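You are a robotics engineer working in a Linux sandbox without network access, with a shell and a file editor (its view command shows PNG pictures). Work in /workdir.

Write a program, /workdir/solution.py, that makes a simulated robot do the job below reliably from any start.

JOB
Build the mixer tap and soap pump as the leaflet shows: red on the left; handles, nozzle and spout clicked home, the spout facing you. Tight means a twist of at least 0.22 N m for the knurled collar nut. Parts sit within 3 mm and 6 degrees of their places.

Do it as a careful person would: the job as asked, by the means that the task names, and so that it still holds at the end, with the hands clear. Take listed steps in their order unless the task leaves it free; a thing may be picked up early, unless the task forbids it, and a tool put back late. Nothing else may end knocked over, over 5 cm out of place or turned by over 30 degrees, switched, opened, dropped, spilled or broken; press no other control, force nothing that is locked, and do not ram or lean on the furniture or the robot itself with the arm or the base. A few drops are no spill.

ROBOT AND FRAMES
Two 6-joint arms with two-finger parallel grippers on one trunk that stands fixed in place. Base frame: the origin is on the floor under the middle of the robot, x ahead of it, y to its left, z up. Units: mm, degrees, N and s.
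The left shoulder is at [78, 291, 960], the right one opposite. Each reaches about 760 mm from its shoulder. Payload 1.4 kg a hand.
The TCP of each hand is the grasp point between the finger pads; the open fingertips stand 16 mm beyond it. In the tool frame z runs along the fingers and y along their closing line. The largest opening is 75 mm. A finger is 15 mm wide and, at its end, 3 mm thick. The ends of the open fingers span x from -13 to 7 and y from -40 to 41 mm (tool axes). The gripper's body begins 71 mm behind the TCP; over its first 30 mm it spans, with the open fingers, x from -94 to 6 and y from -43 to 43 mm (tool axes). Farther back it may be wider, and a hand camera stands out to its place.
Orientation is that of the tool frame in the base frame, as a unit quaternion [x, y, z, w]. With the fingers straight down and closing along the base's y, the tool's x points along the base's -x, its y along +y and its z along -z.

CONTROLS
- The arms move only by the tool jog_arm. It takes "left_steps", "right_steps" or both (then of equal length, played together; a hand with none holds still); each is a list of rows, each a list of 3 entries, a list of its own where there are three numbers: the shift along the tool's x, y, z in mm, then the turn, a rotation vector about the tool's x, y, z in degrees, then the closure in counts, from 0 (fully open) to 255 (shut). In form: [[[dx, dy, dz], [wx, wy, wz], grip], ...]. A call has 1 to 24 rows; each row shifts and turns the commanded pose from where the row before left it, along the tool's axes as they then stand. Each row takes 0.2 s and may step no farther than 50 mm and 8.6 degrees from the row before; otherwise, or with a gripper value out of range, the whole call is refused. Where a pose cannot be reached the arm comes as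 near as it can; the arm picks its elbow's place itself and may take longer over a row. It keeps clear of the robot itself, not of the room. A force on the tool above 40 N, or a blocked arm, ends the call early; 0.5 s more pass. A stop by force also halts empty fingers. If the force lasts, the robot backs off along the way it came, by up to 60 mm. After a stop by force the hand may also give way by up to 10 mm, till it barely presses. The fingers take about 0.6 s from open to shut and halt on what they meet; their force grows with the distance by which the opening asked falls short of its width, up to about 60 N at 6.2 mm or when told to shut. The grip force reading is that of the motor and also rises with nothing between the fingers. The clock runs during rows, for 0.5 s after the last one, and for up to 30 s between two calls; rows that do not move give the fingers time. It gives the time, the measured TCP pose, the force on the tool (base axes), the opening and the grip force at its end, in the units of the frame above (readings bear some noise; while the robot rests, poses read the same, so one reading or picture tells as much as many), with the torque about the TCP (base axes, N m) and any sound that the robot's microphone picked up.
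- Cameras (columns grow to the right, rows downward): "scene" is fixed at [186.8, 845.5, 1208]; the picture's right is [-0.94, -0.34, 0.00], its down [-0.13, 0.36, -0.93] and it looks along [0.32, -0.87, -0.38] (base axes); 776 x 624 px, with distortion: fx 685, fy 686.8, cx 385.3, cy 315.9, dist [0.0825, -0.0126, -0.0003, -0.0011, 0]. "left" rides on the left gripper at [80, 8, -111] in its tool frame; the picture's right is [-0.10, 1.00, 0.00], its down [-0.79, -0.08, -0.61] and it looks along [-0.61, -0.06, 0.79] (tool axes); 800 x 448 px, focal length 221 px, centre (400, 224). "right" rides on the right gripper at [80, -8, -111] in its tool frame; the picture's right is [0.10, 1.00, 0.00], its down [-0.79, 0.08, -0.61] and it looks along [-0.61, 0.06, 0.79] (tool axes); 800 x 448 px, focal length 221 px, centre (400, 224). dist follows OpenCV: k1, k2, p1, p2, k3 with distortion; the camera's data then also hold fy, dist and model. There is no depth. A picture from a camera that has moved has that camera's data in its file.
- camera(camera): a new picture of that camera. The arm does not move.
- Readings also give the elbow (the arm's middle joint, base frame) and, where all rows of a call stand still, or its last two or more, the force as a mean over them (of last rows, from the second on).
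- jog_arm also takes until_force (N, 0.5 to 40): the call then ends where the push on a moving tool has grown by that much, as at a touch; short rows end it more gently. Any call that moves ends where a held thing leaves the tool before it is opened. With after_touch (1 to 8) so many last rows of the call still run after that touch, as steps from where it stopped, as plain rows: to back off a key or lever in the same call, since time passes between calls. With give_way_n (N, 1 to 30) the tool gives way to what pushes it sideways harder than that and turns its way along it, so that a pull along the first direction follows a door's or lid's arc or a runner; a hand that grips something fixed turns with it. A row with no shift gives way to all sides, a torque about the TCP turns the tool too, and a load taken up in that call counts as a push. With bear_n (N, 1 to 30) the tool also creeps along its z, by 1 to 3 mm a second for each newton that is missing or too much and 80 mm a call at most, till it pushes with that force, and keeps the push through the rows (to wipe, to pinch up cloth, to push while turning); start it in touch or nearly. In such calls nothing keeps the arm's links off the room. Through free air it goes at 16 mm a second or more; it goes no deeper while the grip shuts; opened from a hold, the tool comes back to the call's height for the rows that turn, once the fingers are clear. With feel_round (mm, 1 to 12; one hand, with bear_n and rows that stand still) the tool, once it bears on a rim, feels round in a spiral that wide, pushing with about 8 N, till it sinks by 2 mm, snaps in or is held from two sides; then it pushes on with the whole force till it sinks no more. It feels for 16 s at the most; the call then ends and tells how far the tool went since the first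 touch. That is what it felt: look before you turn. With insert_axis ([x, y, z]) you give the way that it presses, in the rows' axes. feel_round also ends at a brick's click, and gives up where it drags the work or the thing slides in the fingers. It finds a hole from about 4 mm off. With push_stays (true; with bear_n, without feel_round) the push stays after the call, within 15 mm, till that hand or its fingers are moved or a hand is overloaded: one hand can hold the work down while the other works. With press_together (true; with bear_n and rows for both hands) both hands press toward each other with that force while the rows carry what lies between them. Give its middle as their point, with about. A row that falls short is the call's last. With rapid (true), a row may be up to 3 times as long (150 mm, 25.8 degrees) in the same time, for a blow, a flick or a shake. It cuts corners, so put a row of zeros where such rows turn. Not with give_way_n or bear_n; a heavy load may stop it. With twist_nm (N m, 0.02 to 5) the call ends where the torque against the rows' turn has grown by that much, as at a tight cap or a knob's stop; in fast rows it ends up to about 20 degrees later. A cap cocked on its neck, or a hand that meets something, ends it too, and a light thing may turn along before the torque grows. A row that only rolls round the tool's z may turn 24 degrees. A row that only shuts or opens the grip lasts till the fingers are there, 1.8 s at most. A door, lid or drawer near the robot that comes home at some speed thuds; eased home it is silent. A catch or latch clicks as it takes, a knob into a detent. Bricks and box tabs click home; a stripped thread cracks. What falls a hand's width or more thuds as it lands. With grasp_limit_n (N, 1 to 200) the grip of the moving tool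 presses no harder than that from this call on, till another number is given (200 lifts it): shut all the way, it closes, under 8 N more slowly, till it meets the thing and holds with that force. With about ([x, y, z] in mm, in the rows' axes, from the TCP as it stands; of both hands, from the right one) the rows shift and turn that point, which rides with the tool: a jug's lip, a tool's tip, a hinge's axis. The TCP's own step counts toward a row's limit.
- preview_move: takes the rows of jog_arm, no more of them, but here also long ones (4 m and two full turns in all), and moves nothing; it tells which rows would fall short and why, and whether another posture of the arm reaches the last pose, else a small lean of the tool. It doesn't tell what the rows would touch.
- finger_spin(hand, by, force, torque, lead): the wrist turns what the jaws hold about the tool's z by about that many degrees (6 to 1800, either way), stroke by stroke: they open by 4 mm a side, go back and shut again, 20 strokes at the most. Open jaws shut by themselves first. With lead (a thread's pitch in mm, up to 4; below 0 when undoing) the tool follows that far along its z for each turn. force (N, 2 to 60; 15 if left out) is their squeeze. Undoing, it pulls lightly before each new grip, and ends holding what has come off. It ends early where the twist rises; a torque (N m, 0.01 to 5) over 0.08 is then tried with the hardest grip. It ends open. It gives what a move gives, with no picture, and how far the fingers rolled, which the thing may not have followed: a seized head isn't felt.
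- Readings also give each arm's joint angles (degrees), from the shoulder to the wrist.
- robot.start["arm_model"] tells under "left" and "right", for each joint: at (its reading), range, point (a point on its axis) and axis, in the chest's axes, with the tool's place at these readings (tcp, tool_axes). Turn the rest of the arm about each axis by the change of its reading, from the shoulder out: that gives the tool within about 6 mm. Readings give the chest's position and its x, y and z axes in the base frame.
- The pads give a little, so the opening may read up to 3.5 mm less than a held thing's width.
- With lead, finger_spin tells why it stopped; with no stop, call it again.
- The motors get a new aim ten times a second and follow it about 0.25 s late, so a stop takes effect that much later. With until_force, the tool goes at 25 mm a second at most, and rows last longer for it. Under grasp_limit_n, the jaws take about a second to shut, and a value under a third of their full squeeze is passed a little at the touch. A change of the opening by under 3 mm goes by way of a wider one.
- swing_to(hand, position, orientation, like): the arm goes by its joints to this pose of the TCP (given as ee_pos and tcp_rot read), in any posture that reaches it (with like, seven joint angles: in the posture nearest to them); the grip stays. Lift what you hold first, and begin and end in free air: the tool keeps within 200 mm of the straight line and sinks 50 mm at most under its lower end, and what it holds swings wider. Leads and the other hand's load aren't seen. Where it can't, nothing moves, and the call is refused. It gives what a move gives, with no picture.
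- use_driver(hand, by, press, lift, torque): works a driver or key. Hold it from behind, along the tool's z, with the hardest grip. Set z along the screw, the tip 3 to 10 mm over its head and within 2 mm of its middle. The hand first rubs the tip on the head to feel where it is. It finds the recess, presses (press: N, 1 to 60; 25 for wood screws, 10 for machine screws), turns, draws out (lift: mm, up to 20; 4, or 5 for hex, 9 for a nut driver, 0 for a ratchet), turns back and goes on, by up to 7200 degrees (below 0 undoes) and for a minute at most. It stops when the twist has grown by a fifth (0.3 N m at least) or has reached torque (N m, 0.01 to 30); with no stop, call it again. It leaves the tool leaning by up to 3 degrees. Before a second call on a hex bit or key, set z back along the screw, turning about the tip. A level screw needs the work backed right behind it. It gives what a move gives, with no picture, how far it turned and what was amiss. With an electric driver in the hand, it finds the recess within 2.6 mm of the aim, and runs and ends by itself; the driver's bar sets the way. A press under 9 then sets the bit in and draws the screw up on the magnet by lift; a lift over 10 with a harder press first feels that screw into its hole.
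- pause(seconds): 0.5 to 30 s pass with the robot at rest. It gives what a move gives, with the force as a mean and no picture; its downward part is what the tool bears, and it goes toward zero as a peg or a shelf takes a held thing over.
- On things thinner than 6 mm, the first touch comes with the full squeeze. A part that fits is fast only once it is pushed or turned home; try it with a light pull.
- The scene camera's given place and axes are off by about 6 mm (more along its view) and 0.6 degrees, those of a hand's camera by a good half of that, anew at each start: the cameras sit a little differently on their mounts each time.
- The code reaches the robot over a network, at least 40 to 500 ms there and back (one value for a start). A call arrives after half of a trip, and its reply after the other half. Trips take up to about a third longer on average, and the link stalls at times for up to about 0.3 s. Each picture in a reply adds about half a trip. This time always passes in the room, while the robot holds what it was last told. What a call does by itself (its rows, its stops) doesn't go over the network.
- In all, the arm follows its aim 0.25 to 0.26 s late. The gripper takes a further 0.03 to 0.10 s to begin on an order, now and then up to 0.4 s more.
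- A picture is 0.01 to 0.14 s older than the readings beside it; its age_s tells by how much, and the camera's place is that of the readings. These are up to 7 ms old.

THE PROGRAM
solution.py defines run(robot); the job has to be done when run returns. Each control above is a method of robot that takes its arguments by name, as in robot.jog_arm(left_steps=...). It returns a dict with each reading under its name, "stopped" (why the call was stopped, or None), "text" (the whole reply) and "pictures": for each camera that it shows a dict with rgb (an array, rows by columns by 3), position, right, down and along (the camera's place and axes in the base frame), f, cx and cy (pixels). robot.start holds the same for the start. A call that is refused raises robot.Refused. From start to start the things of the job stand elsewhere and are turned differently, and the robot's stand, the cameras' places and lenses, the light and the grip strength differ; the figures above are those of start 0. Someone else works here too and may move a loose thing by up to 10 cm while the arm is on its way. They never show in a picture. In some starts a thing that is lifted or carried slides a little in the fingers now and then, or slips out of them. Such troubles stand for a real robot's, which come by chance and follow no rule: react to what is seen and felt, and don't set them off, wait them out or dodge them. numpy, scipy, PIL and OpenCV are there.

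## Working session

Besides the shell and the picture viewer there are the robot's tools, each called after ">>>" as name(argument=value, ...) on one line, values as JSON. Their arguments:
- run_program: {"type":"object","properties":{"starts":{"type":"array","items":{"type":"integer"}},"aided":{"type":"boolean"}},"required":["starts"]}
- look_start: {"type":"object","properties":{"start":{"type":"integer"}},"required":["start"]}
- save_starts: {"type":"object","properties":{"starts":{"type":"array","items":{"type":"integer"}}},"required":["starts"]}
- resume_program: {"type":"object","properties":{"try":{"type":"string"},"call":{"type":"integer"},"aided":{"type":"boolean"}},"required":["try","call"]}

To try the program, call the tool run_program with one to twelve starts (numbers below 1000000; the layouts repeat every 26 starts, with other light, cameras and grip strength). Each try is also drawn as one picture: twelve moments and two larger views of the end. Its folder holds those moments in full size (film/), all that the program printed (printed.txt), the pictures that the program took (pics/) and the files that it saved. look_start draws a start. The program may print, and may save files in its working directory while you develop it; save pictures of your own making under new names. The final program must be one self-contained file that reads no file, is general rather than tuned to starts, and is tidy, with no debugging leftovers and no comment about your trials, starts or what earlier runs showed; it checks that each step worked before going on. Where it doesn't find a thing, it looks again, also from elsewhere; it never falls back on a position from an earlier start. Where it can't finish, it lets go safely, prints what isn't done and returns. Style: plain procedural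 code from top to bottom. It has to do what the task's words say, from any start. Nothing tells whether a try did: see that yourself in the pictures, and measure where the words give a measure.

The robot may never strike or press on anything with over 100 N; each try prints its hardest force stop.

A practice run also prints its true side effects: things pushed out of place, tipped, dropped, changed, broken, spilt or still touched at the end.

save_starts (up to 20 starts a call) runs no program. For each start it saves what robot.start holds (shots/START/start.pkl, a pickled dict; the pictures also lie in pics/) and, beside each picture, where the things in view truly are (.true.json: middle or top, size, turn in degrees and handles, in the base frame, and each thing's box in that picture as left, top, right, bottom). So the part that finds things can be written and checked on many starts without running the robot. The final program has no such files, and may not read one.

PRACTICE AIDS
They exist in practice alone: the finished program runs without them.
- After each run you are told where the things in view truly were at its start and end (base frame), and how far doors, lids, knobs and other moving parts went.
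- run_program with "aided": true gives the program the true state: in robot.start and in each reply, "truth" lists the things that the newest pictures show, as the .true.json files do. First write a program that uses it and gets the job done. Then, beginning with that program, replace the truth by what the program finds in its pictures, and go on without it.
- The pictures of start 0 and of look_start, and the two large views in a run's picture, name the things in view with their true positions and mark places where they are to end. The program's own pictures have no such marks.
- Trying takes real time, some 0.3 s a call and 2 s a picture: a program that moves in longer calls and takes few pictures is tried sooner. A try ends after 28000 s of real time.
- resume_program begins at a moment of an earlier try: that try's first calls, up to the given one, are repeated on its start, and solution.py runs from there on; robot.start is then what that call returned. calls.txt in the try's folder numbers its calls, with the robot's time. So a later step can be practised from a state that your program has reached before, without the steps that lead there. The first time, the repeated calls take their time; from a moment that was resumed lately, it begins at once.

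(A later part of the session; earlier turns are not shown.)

```bash
cd /workdir/dev; cat src/i_handle.py
```

```text
# ---------------------------------------------------------------- picking and putting down

def crossing(sights, expected):
    """The point nearest to some lines of sight, each given by two points, and to the expected one, above all in height."""
    normal = np.diag([0.01, 0.01, 0.17])
    right = normal @ expected
    for weight, (eye, point) in zip(range(1, 9), sights):
        across = weight * (np.eye(3) - np.outer(unit(point - eye), unit(point - eye)))
        normal, right = normal + across, right + across @ point
    return np.linalg.solve(normal, right)


def way_off(T, part, at):
    """The way by which a tool at T comes to and leaves a part at a pose: above, or behind if the part towers over it."""
    return -1.25 * T[:3, 2] if np.vstack(clouds_at(part, at))[:, 2].max() > T[2, 3] + 70 else Z


def overlook(hand, T, width, way):
    """A pose over a grip from which the hand's camera looks steeply down on the part."""
    room, mount, ahead, options = obstacles(hand), STATE[hand]['mount'], unit(np.cross(T[:3, 1], Z)), []
    points = apply(T, PAD) + grid([-14, 14], [-14, 14], [-20, 0])
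    for up, by, lean in grid([125, 100, 75, 50], np.arange(-60, 51, 10), [0, 10, 20, 30]):
        over = shifted(T, Z * up + ahead * by + (way - Z * way[2]) * 30) @ pose(axes=turn(Y * lean * np.sign(-T[2, 0])))
        sight = unit(points.mean(0) - (over @ mount)[:3, 3])
        inside = np.min(MIDDLE - np.abs(project(over @ mount, points) - MIDDLE))
        options.append((np.degrees(np.arcsin(-sight[2])) - up / 5 - lean / 2 + 2 * min(inside - 30, 0), over))
    for _, over in sorted(options, key=lambda option: -option[0]):
        if reachable(hand, over) and clearance(hand, [over], width, room) > (12 if way is Z else 25):
            return over
    return shifted(T, way * 45)


def approach(hand, part, grip, width):
    """Brings the fingers just over a pose in the part's frame, finding the part anew on the way."""
    go_home(OTHER[hand])
    sights, point, way = [], apply(grip, PAD), way_off(part['pose'] @ grip, part, part['pose'])
    expected = apply(part['pose'], point)
    travel(hand, overlook(hand, part['pose'] @ grip, width, way), width)
    for close in (False, True):
        if close:
            travel(hand, shifted(part['pose'] @ grip, way * 50))
            settle(hand, shifted(part['pose'] @ grip, way * 28))
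        view = look(hand)
        T = locate(view, part, 4 if sights or part['in_hole'] else 11)
        if T is not None:
            sights.append((view['camera'][:3, 3], apply(T, point)))
            part['pose'] = shifted(T, crossing(sights, expected) - apply(T, point))


def reach_for(hand, part, grip):
    part.update(hold=part['holds'][grip[0]], grip=grip)
    approach(hand, part, grips_of(part)[0][grip], wide(part['hold']))


def holding(hand, part):
    return abs(opening(hand) + 1.5 - part['hold']['width']) < 3


def grasp(hand, part):
    """Goes down on the part and shuts the fingers on it, a little higher if they met a wider section."""
    grip, width = grips_of(part)[0][part['grip']], part['hold']['width']
    for up in (0, 4):
        goal = shifted(part['pose'] @ grip, Z * up)
        for least in (0, 2):
            if np.linalg.norm(gap(goal, tool(hand))[3:]) > least:
                move(hand, goal @ inv(tool(hand)) @ commanded(hand), mm=12, still=2)
            if np.linalg.norm(push_of(hand)) > 6:
                break
        for force in (7, 25, 200):
            jog(hand, [], grip=255, still=2, grasp_limit_n=force)
        if holding(hand, part):
            part['held'] = inv(tool(hand)) @ shifted(part['pose'], Z * up)
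            part['held'][1, 3] -= apply(part['held'], apply(grip, PAD))[1]
            forget(part, middle_of(part))
            STATE[hand]['load'] = part
            return
        wider = opening(hand) > width
        jog(hand, [], grip=closure(wide(part['hold'])), still=3)
        if not wider:
            break
    move(hand, shifted(commanded(hand), way_off(tool(hand), part, part['pose']) * 40), mm=12)
    forget(part, middle_of(part))
    raise Unfinished(f"the fingers missed the {part['kind']}")


def lift_out(hand, part):
    """Lifts the gripped part free, first moving it sideways if something overhangs it."""
    T, room, load, width = tool(hand), things(), load_points(hand), opening(hand)

    def spare(shift, heights):
        return clearance(hand, [shifted(T, shift + Z * up) for up in heights], width, room, load)

    shift, heights = np.zeros(3), np.arange(5, 96, 10)
    if not part['in_hole'] and spare(shift, heights) < 4:
        shifts = grid(*[np.arange(-24, 25, 4)] * 2, [0])
        shift = max(shifts, key=lambda s: min(spare(s, heights), 6) + min(spare(s / 2, [5]), 0) - np.linalg.norm(s) / 20)
        move(hand, shifted(commanded(hand), Z * 4), shifted(commanded(hand), shift + Z * 4), mm=5, still=1)
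    up = next((up for up in range(part['lift'], 110, 8) if spare(shift, [up]) > 9), 110)
    for _ in range(3):
        rest = T[2, 3] + up - tool(hand)[2, 3]
        if rest > 5 and holding(hand, part) and move(hand, shifted(commanded(hand), Z * rest), mm=12)['stopped']:
            break
    check_held(hand, part)


def check_held(hand, part):
    if not holding(hand, part):
        raise Unfinished(f"the {part['kind']} slipped out of the fingers")


def carry(hand, part, T):
    travel(hand, T @ inv(part['held']))
    check_held(hand, part)


def push_of(hand):
    return np.array(STATE['reply'].get(hand + '_mean force', STATE['reply'][hand + '_force']))


def lower(hand, depth, limit, step=6):
    """Lowers the tool step by step by a depth, or until it pushes too hard or a click sounds. Gives what is left."""
    floor, sounds = tool(hand)[2, 3] - depth, len(STATE['sounds'])
    for count in range(18):
        left = tool(hand)[2, 3] - floor
        if left < 0.8 or len(STATE['sounds']) > sounds:
            break
        touching = count < 2 or push_of(hand)[2] > 3
        move(hand, shifted(commanded(hand), -Z * min(min(step, 3.5) if touching else step, left + 0.3)), mm=2, still=2)
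        if push_of(hand)[2] > limit or STATE['reply']['stopped']:
            break
    return tool(hand)[2, 3] - floor


def release(hand, rise=30):
    """Takes the push off, opens the fingers and draws back."""
    if push_of(hand)[2] > 3:
        move(hand, shifted(commanded(hand), Z * push_of(hand)[2] / 3), still=1)
    part, STATE[hand]['load'] = STATE[hand]['load'], None
    way = way_off(tool(hand), part, tool(hand) @ part['held']) if part else Z
    jog(hand, [], grip=closure(opening(hand) + 14), still=3)
    move(hand, shifted(commanded(hand), way * rise), mm=12, still=2)


def set_down(hand, part, place):
    """Puts the part on the table. It has to be found again unless it was stood upright."""
    carry(hand, part, shifted(place, Z * 25))
    move(hand, shifted(place, Z * 5) @ inv(part['held']), mm=10, still=2)
    check_held(hand, part)
    lower(hand, 14, 3)
    T = tool(hand) @ part['held']
    part.update(pose=pose(np.r_[T[:2, 3], TABLE], turn(Z * heading_of(T[:3, 0]))), in_hole=False)
    release(hand, 30 if place[2, 2] > 0.999 else 50)
    STATE['hint'] = apply(T, part['middle'])
    if place[2, 2] > 0.999:
        STATE['loose'].append(part)


def arc(T, point, start, end):
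    return [swung(T, point, angle) for angle in np.linspace(start, end, int(abs(end - start) / 8.2) + 2)[1:]]


def swivel(hand, part, by, lift):
    """Turns the gripped part in its hole by an angle, lifting it a little meanwhile."""
    T, before, axis = commanded(hand), tool(hand), (tool(hand) @ part['held'])[:3, 3]
    jog(hand, [shifted(T, Z * lift)] + arc(shifted(T, Z * lift), axis, 0, by) + [swung(T, axis, by)], still=2)
    check_held(hand, part)
    by = heading_of(tool(hand)[:3, 1]) - heading_of(before[:3, 1])
    part['pose'] = swung(part['pose'], part['pose'][:3, 3], by)
    release(hand)
    STATE['loose'].append(part)


def push_for(hand, part):
    """The cost, hand and poses of the best way for shut fingertips to get behind a part and push it to more room."""
    room, middle, points = things(part), middle_of(part), thinned(np.vstack(clouds_at(part, part['pose'])))
    cells, solid = cells_of(MAT, 10).reshape(-1, 3), joined(room, placed(TABLE_TOP, pose(-Z * 3)))
    taken = cells[hidden(cells + Z, Z * 1e5, room) | (cells[:, 0] < -240)]

    def crowding(shifts):
        return np.log(np.sum(1 / (np.sum((middle + shifts[:, None] - taken)[..., :2] ** 2, 2) + 400), 1))

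    def poses_of(heading, swing, radius, height, off, tilt, roll):
        level, ahead = np.r_[middle[:2], TABLE] + np.outer(height, Z), spin(Z, heading) @ X
        start, halfway, behind = [level - radius[:, None] * (spin(Z, heading + swing * by) @ X) for by in (1, 0.5, 0)]
        end = level + 20 * ahead
        tips = np.array([start + Z * 15, start, halfway, behind, (behind + end) / 2, end, end - 3 * ahead + Z * 15])
        return pose(tips, aim(outward(hand, middle) + off, tilt) @ spin(X, roll)) @ pose((-3, 0, -15))

    def cost(choice):
        heading, swing, radius, height, _, tilt, roll = choice
        poses, shifts = poses_of(*choice), spin(Z, heading) @ X * 35
        spare = np.min([distances(points + shifts[:, None], room).min(1) + 3]
                       + [np.where(reachable(hand, T, 28), clearances(hand, T, 0, solid), -50) for T in poses], 0)
        return (60 * crowding(shifts) + (radius + height) / 5 + (np.abs(swing) / 2 + np.abs(tilt - 30) + np.abs(roll)) / 15
                - np.minimum(spare, 6) - np.minimum(spare, 0) - 2 * np.minimum(clearances(hand, poses[1], 0, body_of(part)), 3.5))

    out = ANY[crowding(spin(Z, ANY) @ X * 35).argmin()]
    limits = [(out - 80, out + 80), (-75, 75), (14, 55), (5, points[:, 2].max() - TABLE - 6), (-80, 80), (15, 55), (-30, 30)]
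    best = differential_evolution(cost, limits, maxiter=60, popsize=12, tol=0, polish=False, vectorized=True,
                                  updating='deferred', seed=STATE['chance'])
    say('   push', hand, round(best.fun, 1), best.x.round(), clearances(hand, poses_of(*best.x[:, None])[:, 0], 0, room).round(), clearances(hand, poses_of(*best.x[:, None])[1], 0, body_of(part)).round())  #D
    return best.fun, hand, poses_of(*best.x[:, None])[:, 0]


def push_out(part):
    """Pushes a part that cannot be gripped where it lies a little way toward the open."""
    hands = [hand for hand, side in SIDE.items() if side * middle_of(part)[1] > -40]
    _, hand, poses = min([push_for(hand, part) for hand in hands], key=lambda option: option[0])
    if not reachable(hand, poses, 28).all() or clearance(hand, poses, 0, things(part)) < -5:
        forget(part, middle_of(part))
        raise Unfinished(f"the {part['kind']} cannot be reached where it lies")
    before = middle_of(part)
    approach(hand, part, inv(part['pose']) @ poses[1], 0)
    poses = shifted(poses, middle_of(part) - before)
    move(hand, shifted(poses[1], Z * 20) @ inv(tool(hand)) @ commanded(hand), mm=5, still=2)
    lower(hand, tool(hand)[2, 3] - poses[1, 2, 3], 4)
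    mark('touch'); look(hand); tell()  #D
    poses = shifted(poses, commanded(hand)[:3, 3] - poses[1, :3, 3])
    move(hand, *poses[2:6], mm=4, still=1, until_force=22)
    look(hand); tell()  #D
    move(hand, shifted(tool(hand), 2 * (poses[6] - poses[5])[:3, 3]), mm=8, still=1)
    forget(part, poses[5, :3, 3])


def let_go(hand):
    """After a mishap, empties a hand: what it still holds is put on the table."""
    part = STATE[hand]['load']
    if part is None:
        return
    jog(hand, [], still=3)
    STATE['hint'] = tool(hand)[:3, 3]
    if holding(hand, part):
        go_home(OTHER[hand])
        lift_out(hand, dict(part, lift=10, in_hole=True))
        starts = {h: np.full(grips_of(part)[1].shape, -np.inf) for h in SIDE}
        starts[hand][part['grip']] = 0
        step = relay(dict(part, in_hole=False, rests=part['rests'] + [(np.eye(3), 0)]), starts)
        if step:
            return set_down(hand, part, step[2])
    release(hand)


# ---------------------------------------------------------------- fitting a part

def views_of_seat(hand, cover):
    """Pictures by a hand and by the one that watches it, with the cameras' poses corrected by the tap."""
    own, side, T = look(hand), look(OTHER[hand]), tool(hand)
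    near = np.sign(apply(inv(T), side['camera'][:3, 3])[1])
    clouds = [apply(T, cloud) for cloud in [BODY] + finger_clouds(near, opening(hand))]
    side = masked(side, side['mask'] | silhouette(side['camera'], *clouds))
    for view in (own, side):
        sight_tap(view, cover)
    return [masked(own, silhouette(STATE[hand]['mount'], BODY)), side]


def fit_held(views, part, T, reach):
    """The pose that best fits the views for a part in the fingers of a tool at T, turned by up to reach."""
    frame, cover = pose(apply(T, PAD), turn(Z * (heading_of(T[:3, 1]) - 90))), assembly()
    span, options = np.arange(-7, 7.1), []
    sixes = grid([0], span * min(2, 110 / part['hold']['height']), [0], span, [0], span)
    slides, odds = motions_in(frame, sixes), -0.003 * np.linalg.norm(sixes, axis=1)
    if part['kind'] == 'spout':
        spigot = apply_each(slides @ T @ part['held'], grid([-5, 5], [-5, 5], [15, 25, 33, 41]))
        odds += 0.3 * sum(brassiness(chroma(pixel(view['rgb'], project(view['camera'], spigot)))) for view in views)
        slides, odds = slides[odds > odds.max() - 0.2], odds[odds > odds.max() - 0.2]
    for yaw in np.arange(-reach, reach + 1, 3):
        guess = T @ part['held'] @ pose(axes=turn(Z * yaw))
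        start = slides[np.argmax(odds + sum(sweep(view, body_of(part, guess), slides, 1, 1.5, cover) for view in views))] @ guess
        found = refine(views, part['shape'], start, frame, [1, 6, 0.01, 5, 1, 5], (3, 2.5, 2, 2), cover, 1.0, guess)[0]
        options.append((np.dot([1, 0.6], [match(view, body_of(part, found), cover) for view in views]) - 0.002 * abs(yaw), found))
    found = max(options, key=lambda option: option[0])[1]
    return refine(views, part['shape'], found, frame, [1, 2, 1.5, 2, 1, 2], (2, 2), cover, 1.0)[0] if reach else found


def measure_held(hand, part, count):
    """Finds how the part sits in the fingers, with less trust in small changes the more pictures came before."""
    views = views_of_seat(hand, body_of(part, tool(hand) @ part['held']))
    T = views[0]['camera'] @ inv(STATE[hand]['mount'])
    guess, reach = T @ part['held'], {10: 0, 90: 12, 360: 21}[part['period']]
    found = fit_held(views, part, T, min(reach, 9) if count > 1 else reach)
    change, trust = gap(guess, found), 1 / min(count + 1, 3)
    cover, frame = assembly(), pose(apply(T, PAD), turn(Z * (heading_of(T[:3, 1]) - 90)))  #D
    say('   held', gap(frame, found @ inv(guess) @ frame), np.round([match(view, body_of(part, found), cover) for view in views], 2), 'at', found[:3, 3], found[:2, 2] * 57.3)  #D
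    STATE.setdefault('fits', []).append(dict(kind=part['kind'], pose=found, views=[(v['call'], v['camera']) for v in views]))  #D
    found = guess @ nudge(change * (trust if np.abs(change).max() < 2.5 else 1))
    part['held'] = inv(T) @ found
    return found


def line_up(hand, part, goal):
    """Steers the held part to a goal by what both cameras see. Gives its pose."""
    settle(hand, shifted(goal, Z * 7) @ inv(part['held']))
    for count in range(9):
        check_held(hand, part)
        now = measure_held(hand, part, count)
        miss = gap(goal, now)
        say('   miss', miss)  #D
        off = np.max(np.abs([np.hypot(*miss[3:5]) / 0.42, np.hypot(*miss[:2]), miss[5] / 3, miss[2] / 1.5 * (part['period'] > 10)]))
        if off < (0, 1.1, 1.25, 1.4, 1.5, 1.6, 1.75, 2.5, 5)[count]:
            return now
        T = now @ nudge((1 if count < 2 else 0.7) * gap(now, goal)) @ inv(now) @ commanded(hand)
        if np.abs(miss).max() > 30 or not reachable(hand, T, 22):
            break
        settle(hand, T)
    raise Unfinished(f"the {part['kind']} sits askew in the fingers")


def insert(hand, part, place, step):
    """Lines the held part up over its seat and puts it in, clicking it home if it clicks."""
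    goal = pose(np.r_[place[:2, 3], step['mouth'] + 4], place[:3, :3])
    carry(hand, part, shifted(goal, Z * 17))
    watch(OTHER[hand], goal[:3, 3] + Z * 10, np.array([cloud.mean(0) for cloud in clouds_at(part, goal)]))
    for offset in (Z * 0, Z * 0, X * 0.8, -X * 0.8, Y * 0.8, -Y * 0.8):
        now = line_up(hand, part, shifted(goal, offset))
        top, STATE['sounds'] = commanded(hand), []
        left = lower(hand, now[2, 3] - place[2, 3], 8)
        if step['clicks'] and left < 7.5 and not STATE['sounds']:
            left = lower(hand, left + 4, 20, 2.5) - 4
        say('   BASE', round(place[2, 3] + left, 1), STATE['sounds'])  #D
        check_held(hand, part)
        if STATE['sounds'][-1:] == ['snap'] if step['clicks'] else left < 4:
            return release(hand)
        move(hand, top, mm=6, still=1)
    raise Unfinished(f"the {part['kind']} did not go in")


def seen_at(hand, part, T):
    """How far above a pose in the tap both cameras see the part, and how clearly."""
    views, rises = views_of_seat(hand, body_of(part, T)), np.arange(-2, 13)
    scores = [np.mean([match(view, body_of(part, shifted(T, Z * rise)), assembly()) for view in views]) for rise in rises]
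    say('   seen', part['kind'], rises[np.argmax(scores)], np.round(scores, 2))  #D
    return rises[np.argmax(scores)], max(scores)


def twist(hand, axis):
    """The torque on the tool about the upright through a point."""
    return STATE['reply'][hand + '_moment'][2] + np.cross(tool(hand)[:3, 3] - axis, push_of(hand))[2] / 1000


def stroke_for(seat):
    """The hand, its pose on a nut at the start of the longest stroke that it can make, and that stroke's angle."""
    room, options = things(), []
    for hand in SIDE:
        for tilt in (30, 38, 45):
            poses = pose(seat + Z * 8.8, aim(outward(hand, seat) + np.arange(60, -61, -5), tilt)) @ pose(-PAD)
            good = reachable(hand, poses, 34) & reachable(hand, shifted(poses, Z * 50)) & (clearances(hand, poses, 55, room) > 3)
            runs = ndimage.label(good)[0]
            run = np.flatnonzero(runs == 1 + np.bincount(runs, minlength=2)[1:].argmax())
            if len(run) > 8:
                options.append((5 * len(run) - tilt + SIDE[hand] * seat[1] / 10, hand, poses[run[0]], 5 * len(run) - 5))
    if not options:
        raise Unfinished('no hand can turn the nut')
    return max(options, key=lambda option: option[0])[1:]


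def tighten(seat):
    """Screws a nut that sits on its thread down to its seat, stroke by stroke, and pulls it tight."""
    hand, start, stroke = stroke_for(seat)
    say('   stroke', hand, round(heading_of(start[:3, 1]) - 90), stroke, start[2, 2].round(2))  #D

    def regrip(T, angle, force):
        now = wrap(heading_of(commanded(hand)[:3, 1]) - heading_of(T[:3, 1]))
        jog(hand, [commanded(hand)] + arc(T, seat, now, angle), grip=closure(55))
        for limit in sorted({25, force}):
            jog(hand, [], grip=255, still=2, grasp_limit_n=limit)
        if abs(opening(hand) - 41) > 3:
            raise Unfinished('the nut is not on its thread')

    go_home(OTHER[hand])
    over = swung(shifted(start, Z * 6), seat, -5)
    travel(hand, shifted(over, Z * 45), 58)
    move(hand, over, mm=12, still=1)
    for so_far in range(0, 2900, stroke):
        T = shifted(start, Z * max(0, 6 - so_far / 240))
        regrip(T, 0, 25)
        if jog(hand, arc(T, seat, 0, -stroke), twist_nm=0.12)['stopped'] or so_far > 1600:
            regrip(T, min(0, 30 - stroke / 2), 200)
            peak = 0
            for _ in range(min(stroke, 60) // 3):
                jog(hand, [swung(commanded(hand), seat, -3)], still=1)
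                peak = max(peak, twist(hand, seat))
                if peak > 0.5:
                    break
            say('   TWIST', so_far, round(peak, 2))  #D
            if peak > 0.4:
                jog(hand, [swung(commanded(hand), seat, 2)], still=1)
                return release(hand, 45)
    raise Unfinished('the nut did not get tight')
```

```bash
cd /workdir/dev; cat src/d_motion.py src/f_plan.py src/b_tparts.py
```

```text
# ---------------------------------------------------------------- moving and looking

def read_pose(reply, hand):
    return pose(reply[hand + '_ee_pos'], Rotation.from_quat(reply[hand + '_tcp_rot']).as_matrix())


def as_true(hand, T):
    return true_pose(hand, inverse(inv(STATE[hand]['stand']) @ T))


def tool(hand):
    """Where the tool is now."""
    return as_true(hand, read_pose(STATE['reply'], hand))


def opening(hand):
    return STATE['reply'][hand + '_gripper_width']


def closure(width):
    return int(round(np.clip(255 * (1 - width / 75), 0, 255)))


def between(A, B, mm, degrees):
    """Poses on the straight way from A to B, at most so far apart."""
    rest = gap(A, B)
    count = int(np.ceil(max(np.linalg.norm(rest[3:]) / mm, np.linalg.norm(rest[:3]) / degrees, 1e-6)))
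    return [A @ nudge(rest * (i + 1) / count) for i in range(count)]


def jog(hand, poses, grip=None, still=0, **options):
    """Plays one row for each pose, then some rows that stand still. Gives the last reply."""
    arm = STATE[hand]
    arm['grip'] = arm['grip'] if grip is None else grip
    rows = []
    for T in poses:
        T = arm['stand'] @ forward(joints_for(hand, T))
        for T in between(arm['command'], T, 48, 8.4):
            step = gap(arm['command'], T)
            rows.append([step[3:].tolist(), step[:3].tolist(), arm['grip']])
            arm['command'] = T
    rows += [[[0, 0, 0], [0, 0, 0], arm['grip']]] * still
    for first in range(0, len(rows), 24):
        STATE['reply'] = STATE['robot'].jog_arm(**{hand + '_steps': rows[first:first + 24]}, **options)
        note(hand, options)  #D
        STATE['sounds'] += re.findall('snap|pop|crack', STATE['reply']['text'])
        if STATE['reply']['stopped'] or 'out of reach' in STATE['reply']['text']:
            arm['command'] = read_pose(STATE['reply'], hand)
            break
    return STATE['reply']


def move(hand, *targets, mm=35, degrees=7, **options):
    """Goes in straight lines through the targets, slowing down before the last."""
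    poses = [as_true(hand, STATE[hand]['command'])]
    for target in targets:
        poses += between(poses[-1], target, mm, degrees)
    if len(poses) > 2:
        poses.insert(-1, poses[-2] @ nudge(0.7 * gap(poses[-2], poses[-1])))
    return jog(hand, poses[1:], **options)


def commanded(hand):
    return as_true(hand, STATE[hand]['command'])


def settle(hand, T, rise=10):
    """Comes down to a pose with every joint arriving from the same side, so that friction and play repeat."""
    start = true_pose(hand, joints_for(hand, shifted(T, Z * rise)) + [0.6, 0, 0, 0, -1, 1])
    way = between(commanded(hand), start, 15, 5)
    return jog(hand, way + [start, shifted(T, Z * 0.6 * rise), shifted(T, Z * 0.2 * rise), T], still=2)


def look(hand):
    picture = STATE['robot'].camera(camera=hand)['pictures'][hand]
    view = dict(make_view(hand, picture, opening(hand)), other_arm=clouds_of(arm_shape(OTHER[hand])))
    keep(view, picture)  #D
    return view


# ---------------------------------------------------------------- keeping clear

# The table, the deck's legs and the leaflet on its stand.
TABLE_TOP = box((-300, -900, -200), (700, 900, TABLE))
FURNITURE = joined(*[box((-60, y - 20, TABLE), (60, y + 20, -25)) for y in (96, -115)],
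                   *[box((-82, y - 12, TABLE), (82, y + 12, TABLE + 5)) for y in (96, -115)],
                   *[box((151, y - 20, TABLE), (315, y + 20, 0)) for y in (149, -199)], box((139, -239, 0), (335, 189, 15)),
                   placed(box((0, -235, 0), (12, 185, 310)), pose((140, 0, 15), turn(Y * 31))))


def arm_shape(hand):
    """The room that a hand, its camera and its forearm take up now."""
    T, spread = tool(hand), opening(hand) / 2
    elbow = apply(STATE[hand]['foot'] @ inv(STATE[hand]['stand']), STATE['reply'][hand + '_elbow'])
    fingers, body, wrist, stalk, camera = apply(T, [[0, 0, 18], [-44, 0, -65], [-44, 0, -250], [0, 0, -125], [110, 0, -120]])
    return joined(rod([fingers, body, wrist, elbow], [spread + 8, 68, 50, 50]), rod([stalk, camera], [20, 28]))


def things(without=None):
    return joined(FURNITURE, assembly(), *[body_of(part) for part in STATE['loose'] if part is not without])


def obstacles(hand):
    load = STATE[OTHER[hand]]['load']
    carried = [body_of(load, shifted(tool(OTHER[hand]) @ load['held'], Z * by)) for by in (0, -55) if load]
    shoulder = rod(apply(STATE[hand]['foot'], [Z * -150, Z * 60]), [58, 58])
    return joined(TABLE_TOP, things(), STATE['unknown'], shoulder, arm_shape(OTHER[hand]), *carried)


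def clearances(hand, poses, width, room, load=(), rough=False):
    """How near the hand, and the points of its load, come to the shape at each of these poses."""
    balls, radii = hand_balls(hand, width, rough)
    balls, radii = np.vstack([balls, *load]), np.r_[radii, np.zeros(len(load))]
    return np.concatenate([np.min(distances(apply_each(some, balls), room) - radii, 1)
                           for some in np.array_split(poses, len(poses) // 400 + 1)])


def clearance(*arguments):
    return clearances(*arguments).min()


CELL, MAP_CORNER, MAP_SIZE = 8.0, np.array([-560, -760, -104]), (116, 176, 72)
STRIDES = np.linalg.norm(grid(*[[-1, 0, 1]] * 3), axis=1).reshape(3, 3, 3)


def distance_map(s):
    """How far each cell of the room is from the shape, as far as that matters."""
    field = np.full(MAP_SIZE, 99, np.float32)
    for piece, cloud in pieces(s):
        low, high = np.clip((np.array([cloud.min(0) - 85, cloud.max(0) + 93]) - MAP_CORNER) // CELL, 0, MAP_SIZE)
        window = tuple(map(slice, low.astype(int), high.astype(int)))
        found = distances(MAP_CORNER + CELL * grid(*map(np.arange, low, high)), piece)
        field[window] = np.minimum(field[window], found.reshape(field[window].shape))
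    return field


def cheapest_way(costs, first, last):
    """The cells on the cheapest way through a lattice of costs, or None."""
    to_go = np.full(costs.shape, np.inf)
    to_go[last] = 0
    for _ in range(sum(costs.shape) + 20):
        to_go = np.minimum(to_go, costs + ndimage.grey_erosion(to_go, structure=-STRIDES, mode='nearest'))
    if to_go[first] == np.inf:
        return None
    way, to_go = [first], np.pad(to_go, 1, constant_values=np.inf)
    while way[-1] != last:
        around = to_go[tuple(slice(i, i + 3) for i in way[-1])] + np.where(STRIDES, STRIDES, np.inf)
        way.append(tuple(np.add(way[-1], np.unravel_index(around.argmin(), around.shape)) - 1))
    return tuple(np.transpose(way))


def travel(hand, goal, width=None):
    """Goes to a pose by a way that keeps the hand clear, and its load clear and low; and there opens to a width."""
    if np.linalg.norm(gap(commanded(hand), tool(hand))[3:]) > 4:
        STATE[hand]['command'] = read_pose(STATE['reply'], hand)
    start, chord = commanded(hand), goal[:3, 3] - commanded(hand)[:3, 3]
    first, last = joints_for(hand, start), joints_for(hand, goal)
    count = int(max(np.linalg.norm(chord) / 20, np.abs(last - first).max() / 6)) + 2
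    line = np.array([true_pose(hand, joints) for joints in np.linspace(first, last, count)])
    line[:, :3, 3] = np.linspace(start[:3, 3], goal[:3, 3], count)
    aside = unit(np.cross(Z, chord)) if np.hypot(*chord[:2]) > 60 else spin(Z, outward(hand, goal[:3, 3])) @ X
    offsets = grid(np.arange(-9, 10), np.arange(-10, 15)) @ [20 * aside, 20 * Z]
    poses = (pose(offsets) @ line[:, None]).reshape(-1, 4, 4)
    good = reachable(hand, poses, elbow=28)
    good[[235, -240]] = True
    load = load_points(hand)
    balls, radii = hand_balls(hand, opening(hand), rough=True)
    balls, radii = np.vstack([balls, *load]), np.r_[radii, np.zeros(len(load))]
    field, top = distance_map(obstacles(hand)), loose_top()
    spare, costs = np.zeros(len(poses)), np.full(len(poses), np.inf)
    for some in np.array_split(np.flatnonzero(good), good.sum() // 1000 + 1):
        points = apply_each(poses[some], balls)
        gaps = ndimage.map_coordinates(field, np.moveaxis(points - MAP_CORNER, 2, 0) / CELL, order=1, cval=99)
        spare[some], skim = (gaps - radii).min(1), (points[..., 2] - radii).min(1) - top
        costs[some] = (np.square(np.maximum(24 - spare[some], 0) / 4) + np.maximum(12 - skim, 0) / 3
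                       + (np.maximum(skim, 0) / 60 if len(load) else 0))
    way = cheapest_way(costs.reshape(count, 19, 25), (0, 9, 10), (count - 1, 9, 10))
    spare = None if way is None else spare.reshape(count, 19, 25)[way]
    say('   travel', goal[:3, 3], None if way is None else (len(spare), spare[[0, -1]].round(), spare.min().round(), poses.reshape(count, 19, 25, 4, 4)[way][:, 2, 3].max().round()))  #D
    if way is None or spare.min() < min(0, spare[0] - 3, spare[-1] - 3):
        raise Unfinished(f'the {hand} arm has no clear way')
    way = poses.reshape(count, 19, 25, 4, 4)[way]
    way[1:-1, :3, 3] = (way[:-2, :3, 3] + 2 * way[1:-1, :3, 3] + way[2:, :3, 3]) / 4
    move(hand, *(way[1:] if len(load) else [*way[1:-1:2], goal]), mm=48, degrees=8.3,
         grip=max(STATE[hand]['grip'], closure(75 if width is None else width)))
    if STATE['reply']['stopped'] or np.linalg.norm(gap(goal, commanded(hand))[3:]) > 15:
        if 'would meet' in STATE['reply']['text']:
            move(hand, shifted(commanded(hand), Z * 50), mm=15)
        raise Unfinished(f'the {hand} arm was stopped on its way')
    if width is not None:
        jog(hand, [], grip=closure(width), still=2)


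def thinned(points):
    return points[np.unique(np.round(points / 8), axis=0, return_index=True)[1]]


def load_points(hand):
    """Points all over what a hand holds, in the tool's frame."""
    part = STATE[hand]['load']
    return () if part is None else thinned(np.vstack(clouds_at(part, part['held'])))


def loose_top():
    """The height that the parts on the table reach, wherever they may have been moved to."""
    clouds = [cloud for part in STATE['loose'] if not part['in_hole'] and part['kind'] != 'rack'
              for cloud in clouds_at(part, part['pose']) if part['pose'][2, 3] < TABLE + 30]
    return max([TABLE + 25] + [cloud[:, 2].max() for cloud in clouds])


def go_home(hand):
    if np.linalg.norm(gap(home(hand), commanded(hand))[3:]) > 10:
        travel(hand, home(hand))


def watch(hand, point, tips):
    """Brings a hand's camera to where it best sees how far a point is from the other hand, with the tips in sight."""
    mount, room = STATE[hand]['mount'], obstacles(hand)
    ahead = turn(Z * heading_of(tool(OTHER[hand])[:3, 1])) @ -Y
    own = silhouette(mount, BODY, *finger_clouds(1, 0), *finger_clouds(-1, 0))
    landmarks = np.vstack([grid([-60, 60], np.linspace(-215, 125, 6), [0]), grid([-22, 22], [-75, 0, 75], [0, 30, 60])])
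    options = []
    for around, far, climb, aside, tilt in grid(np.arange(37.5, 101, 12.5), [130, 160, 195, 235, 290, 350], [18, 28, 38],
                                                [0, 20, 35, 48], [20, 35, 50]):
        heading = heading_of(ahead) - SIDE[hand] * around
        eye = point - turn(Z * heading) @ turn(Y * climb) @ X * far
        axes = aim(heading + SIDE[hand] * aside, tilt)
        T = pose(eye - axes @ mount[:3, 3], axes)
        uv = project(T @ mount, [point, point + ahead, point + Z * 30, point - Z * 30])
        seen = np.mean(~pixel(own, project(T @ mount, landmarks)))
        if np.all(np.abs(uv - MIDDLE) < MIDDLE - 45) and seen > 0.25:
            sharpness = abs(np.linalg.det([uv[1] - uv[0], unit(uv[2] - uv[0])]))
            whole = np.mean(~pixel(own, project(T @ mount, tips)))
            options.append((sharpness * (1 - climb / 120) * min(seen, 0.6) * (0.02 + whole ** 4), T))
    around = point + np.outer([-25, 0, 25], ahead)
    for screen, elbow, spare in ((placed(arm_shape(OTHER[hand]), pose(Z * 3)), 36, 30), (shape(), 30, 22)):
        for score, T in sorted(options, key=lambda option: -option[0]):
            if (reachable(hand, T, elbow) and not pixel(own, project(T @ mount, around)).any()
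                    and not hidden(around, (T @ mount)[:3, 3], joined(assembly(), screen)).any()
                    and clearance(hand, [T], 0, room) > spare):
                say('   watch', round(score, 2), (T @ mount)[:3, 3], elbow)  #D
                return travel(hand, T, 0)
    raise Unfinished(f'the {hand} camera cannot get a side view')


# ---------------------------------------------------------------- the parts

CARTRIDGE = turned([(11.9, 0), (11.9, 23), (7.2, 23), (7.2, 38), (4.2, 38), (4.2, 51)],
                   [(11.9, 0), (11.9, 4), (11.9, 23), (7.2, 23), (7.2, 30), (7.2, 35.5), (7.2, 37.7), (4.0, 51)])
NUT = turned([(21.2, 0), (21.2, 13.3), (20.3, 14.2)],
             [(16.3, 0), (21.2, 0.3), (21.2, 13.3), (20.3, 14.2), (7.8, 14.2)])
SHROUD = turned([(24.4, 0), (24.4, 18.1), (17.3, 23.5), (8, 25.2)],
                [(22, 0), (24.4, 0), (24.4, 18.1), (17.3, 23.5), (8, 25.2)])
RING = turned([(21.1, 0), (21.1, 11.2), (19.7, 13.1)],
              [(17.6, 0), (21.1, 0), (21.1, 11.2), (19.7, 13.1), (10.6, 13.1)])
BUSH = turned([(12.2, 0), (12.2, 26), (17, 26), (17, 35)], [(10, 0), (12.2, 0.7), (17, 26), (17, 35), (11.1, 35)])
SPOKE = joined(rod([[x, 0, 16.8] for x in (11.8, 24.1, 27, 30.8, 32.7)], [4.7, 3.8, 6.1, 6.1, 3.3]),
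               shape(rims=[[x, 0, 16.8, 1, 0, 0, 6.1] for x in (27, 30.8)]))
HANDLE = joined(turned([(11.8, 0), (11.8, 24.5), (10.4, 27.1)],
                       [(4.8, 0), (11.8, 0), (11.8, 24.5), (10.4, 27.1), (7.7, 27.5)]),
                *[placed(SPOKE, pose(axes=turn(Z * angle))) for angle in (0, 90, 180, 270)])
NOZZLE = joined(turned([(12.5, 0), (12.5, 21.7), (10.7, 24.1)], [(4.8, 0), (12.5, 0), (12.5, 21.7), (10.7, 24.1)]),
                rod([[12.5, 0, 18.4], [47, 0, 18.4], [53, 0, 12.6]], [3, 3, 3]))
FLANGE = turned([(11.5, 0), (11.5, 22.8), (19.9, 22.8), (19.9, 29.4), (14.5, 29.4), (14.5, 44)],
                [(11.5, 0.5), (19.9, 22.8), (19.9, 29.4), (14.5, 31.6), (14.5, 44), (9.8, 44)])
PUMP = turned([(3.6, 0), (3.6, 12), (8, 17), (8, 52.6), (12.6, 52.6), (12.6, 63.4), (6.4, 63.4), (6.4, 67.9),
               (4.2, 67.9), (4.2, 79)], [(12.6, 52.6), (12.6, 63.4), (6.4, 64.5), (6.4, 67.9), (4.2, 79)])
ARCH = [[55.4 * (1 - np.cos(a)), 0, 151 + 55.4 * np.sin(a)] for a in np.radians(np.arange(0, 181, 15))]
SPOUT = joined(turned([(6.6, 2.8), (8.4, 5), (8.4, 45), (12.4, 45), (12.4, 49)],
                      [(6.6, 2.8), (8.4, 11.1), (8.4, 19), (12.4, 45), (12.4, 49)]),
               rod([[0, 0, 49], *ARCH, [110.8, 0, 140]], [8.9] * 15),
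               placed(turned([(10.3, 126), (10.3, 140)], [(10.3, 126), (10.3, 140)]), pose(X * 110.8)))
RACK = joined(block((-98, -28, 8), (-42, 28, 30.8)), block((-28, -28, 8), (28, 28, 61)),
              block((46, -28, 8), (102, 28, 50.6)), box((-102, -32, 0), (106, 32, 8)), box((-15, -56, 0), (15, 56, 4)))

ANY = np.arange(0, 360, 10)


def hold(height, width, sides=ANY, ahead=0, play=18, merit=0, skew=0, depth=0):
    """Where the pads can grip a part: how high, how far ahead of its axis, from which sides and with what play.

    Skew turns the hand off the line to the axis, and depth is how much farther than usual the fingers reach.
    """
    return dict(height=height, width=width, sides=sides, ahead=ahead, play=play, merit=merit, skew=skew, depth=depth)


def kind_of(s, middle, holds, rests, count=1, period=10, brass=False, lift=35, steepest=50, berth=None, lean=0):
    """What is known of a kind of part.

    The first hold is the one that leaves the part free to go into its seat, at a tilt of up to steepest.
    A rest is a way in which it can lie on the table (a turn from upright) and how far it may lean and still
    fall that way. It looks the same after a turn by period. Its berth is its place in the rack, where it has a lean.
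    """
    return dict(shape=s, clouds=clouds_of(s), middle=Z * middle, holds=holds, count=count, period=period, brass=brass,
                rests=[(turn(vector), slack) for vector, slack in rests], lift=lift, steepest=steepest, berth=berth,
                lean=turn(Y * lean))


KNOB_HOLDS = [hold(16.8, 12.2, ANY[::9], ahead, 10, -6 - abs(skew) / 3, skew)
              for ahead, skew in [(28.5, 0)] + [(-28.5, skew) for skew in (0, 15, -15, 30, -30)]]
FLAT_RESTS = [(Y * 0, 40), (Y * 90, 10), (Y * 180, 0)]
KINDS = {
    'cartridge': kind_of(CARTRIDGE, 14, [hold(35.5, 14.4), hold(12, 23.8, merit=-4)],
                         [(Y * 0, 20), (Y * 90, 20)], count=2, brass=True),
    'nut': kind_of(NUT, 7, [hold(9.5, 42.4), hold(4.7, 42.4)], FLAT_RESTS, count=2, brass=True),
    'shroud': kind_of(SHROUD, 16, [hold(11.5, 48.8)], FLAT_RESTS, count=2),
    'ring': kind_of(RING, 7, [hold(9.5, 42.2), hold(3.6, 42.2)], FLAT_RESTS),
    'bush': kind_of(BUSH, 22, [hold(33, 34), hold(10, 24.4, merit=-2)], [(Y * 0, 20), (Y * 80, 30), (Y * 180, 0)]),
    'handle': kind_of(HANDLE, 17, [hold(16.5, 65.4, ANY[::9]), *KNOB_HOLDS],
                      [(Y * 0, 85), (Y * 180, 0), ((X + Y) * 29, 0), ((X + Y) * 97, 0)], count=2, period=90),
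    'nozzle': kind_of(NOZZLE, 13, [hold(12.5, 25), hold(5, 25, merit=-3)],
                      [(Y * 0, 30), ((90, 9, -9), 20), ((-90, 9, 9), 20), (Y * 180, 0)], period=360),
    'flange': kind_of(FLANGE, 26, [hold(39.5, 29), hold(10, 23, merit=-2)],
                      [(Y * 0, 10), (Y * 68.5, 20), (Y * 115, 10), (Y * 180, 0)], steepest=60, berth=(-70, 0, 8)),
    'pump': kind_of(PUMP, 45, [hold(60.5, 25.2)], [(Y * 82, 20)], lift=70, steepest=65, berth=(0, 0, 8)),
    'spout': kind_of(SPOUT, 97, [hold(97, 17.8, play=26, depth=5)], [(X * 90, 10), (X * -90, 10)],
                     period=360, lift=62, steepest=70, berth=(74, 0, 6), lean=2),
    'rack': kind_of(RACK, 20, [], [(Y * 0, 0)], period=360),
}


def new_part(kind, T):
    return dict(KINDS[kind], kind=kind, pose=T, tint=0.0, in_hole=False)


def body_of(part, T=None):
    return placed(part['shape'], part['pose'] if T is None else T)


def clouds_at(part, T):
    return [apply(T, cloud) for cloud in part['clouds']]


def middle_of(part):
    return apply(part['pose'], part['middle'])


def resting(part, axes, spot):
    """The pose with these axes at which the part's middle is over a spot and its lowest point is level with it."""
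    lowest = np.min(np.vstack(part['clouds']) @ axes[2])
    return pose(np.r_[spot[:2] - axes[:2] @ part['middle'], spot[2] - lowest], axes)


def yaws_of(part, axes, step):
    """The turns about the upright that make the part look different when it lies with these axes."""
    period = part['period'] if abs(axes[2, 2]) > 0.999 else 360
    return np.arange(0, period, step) if period > 10 else np.zeros(1)
```

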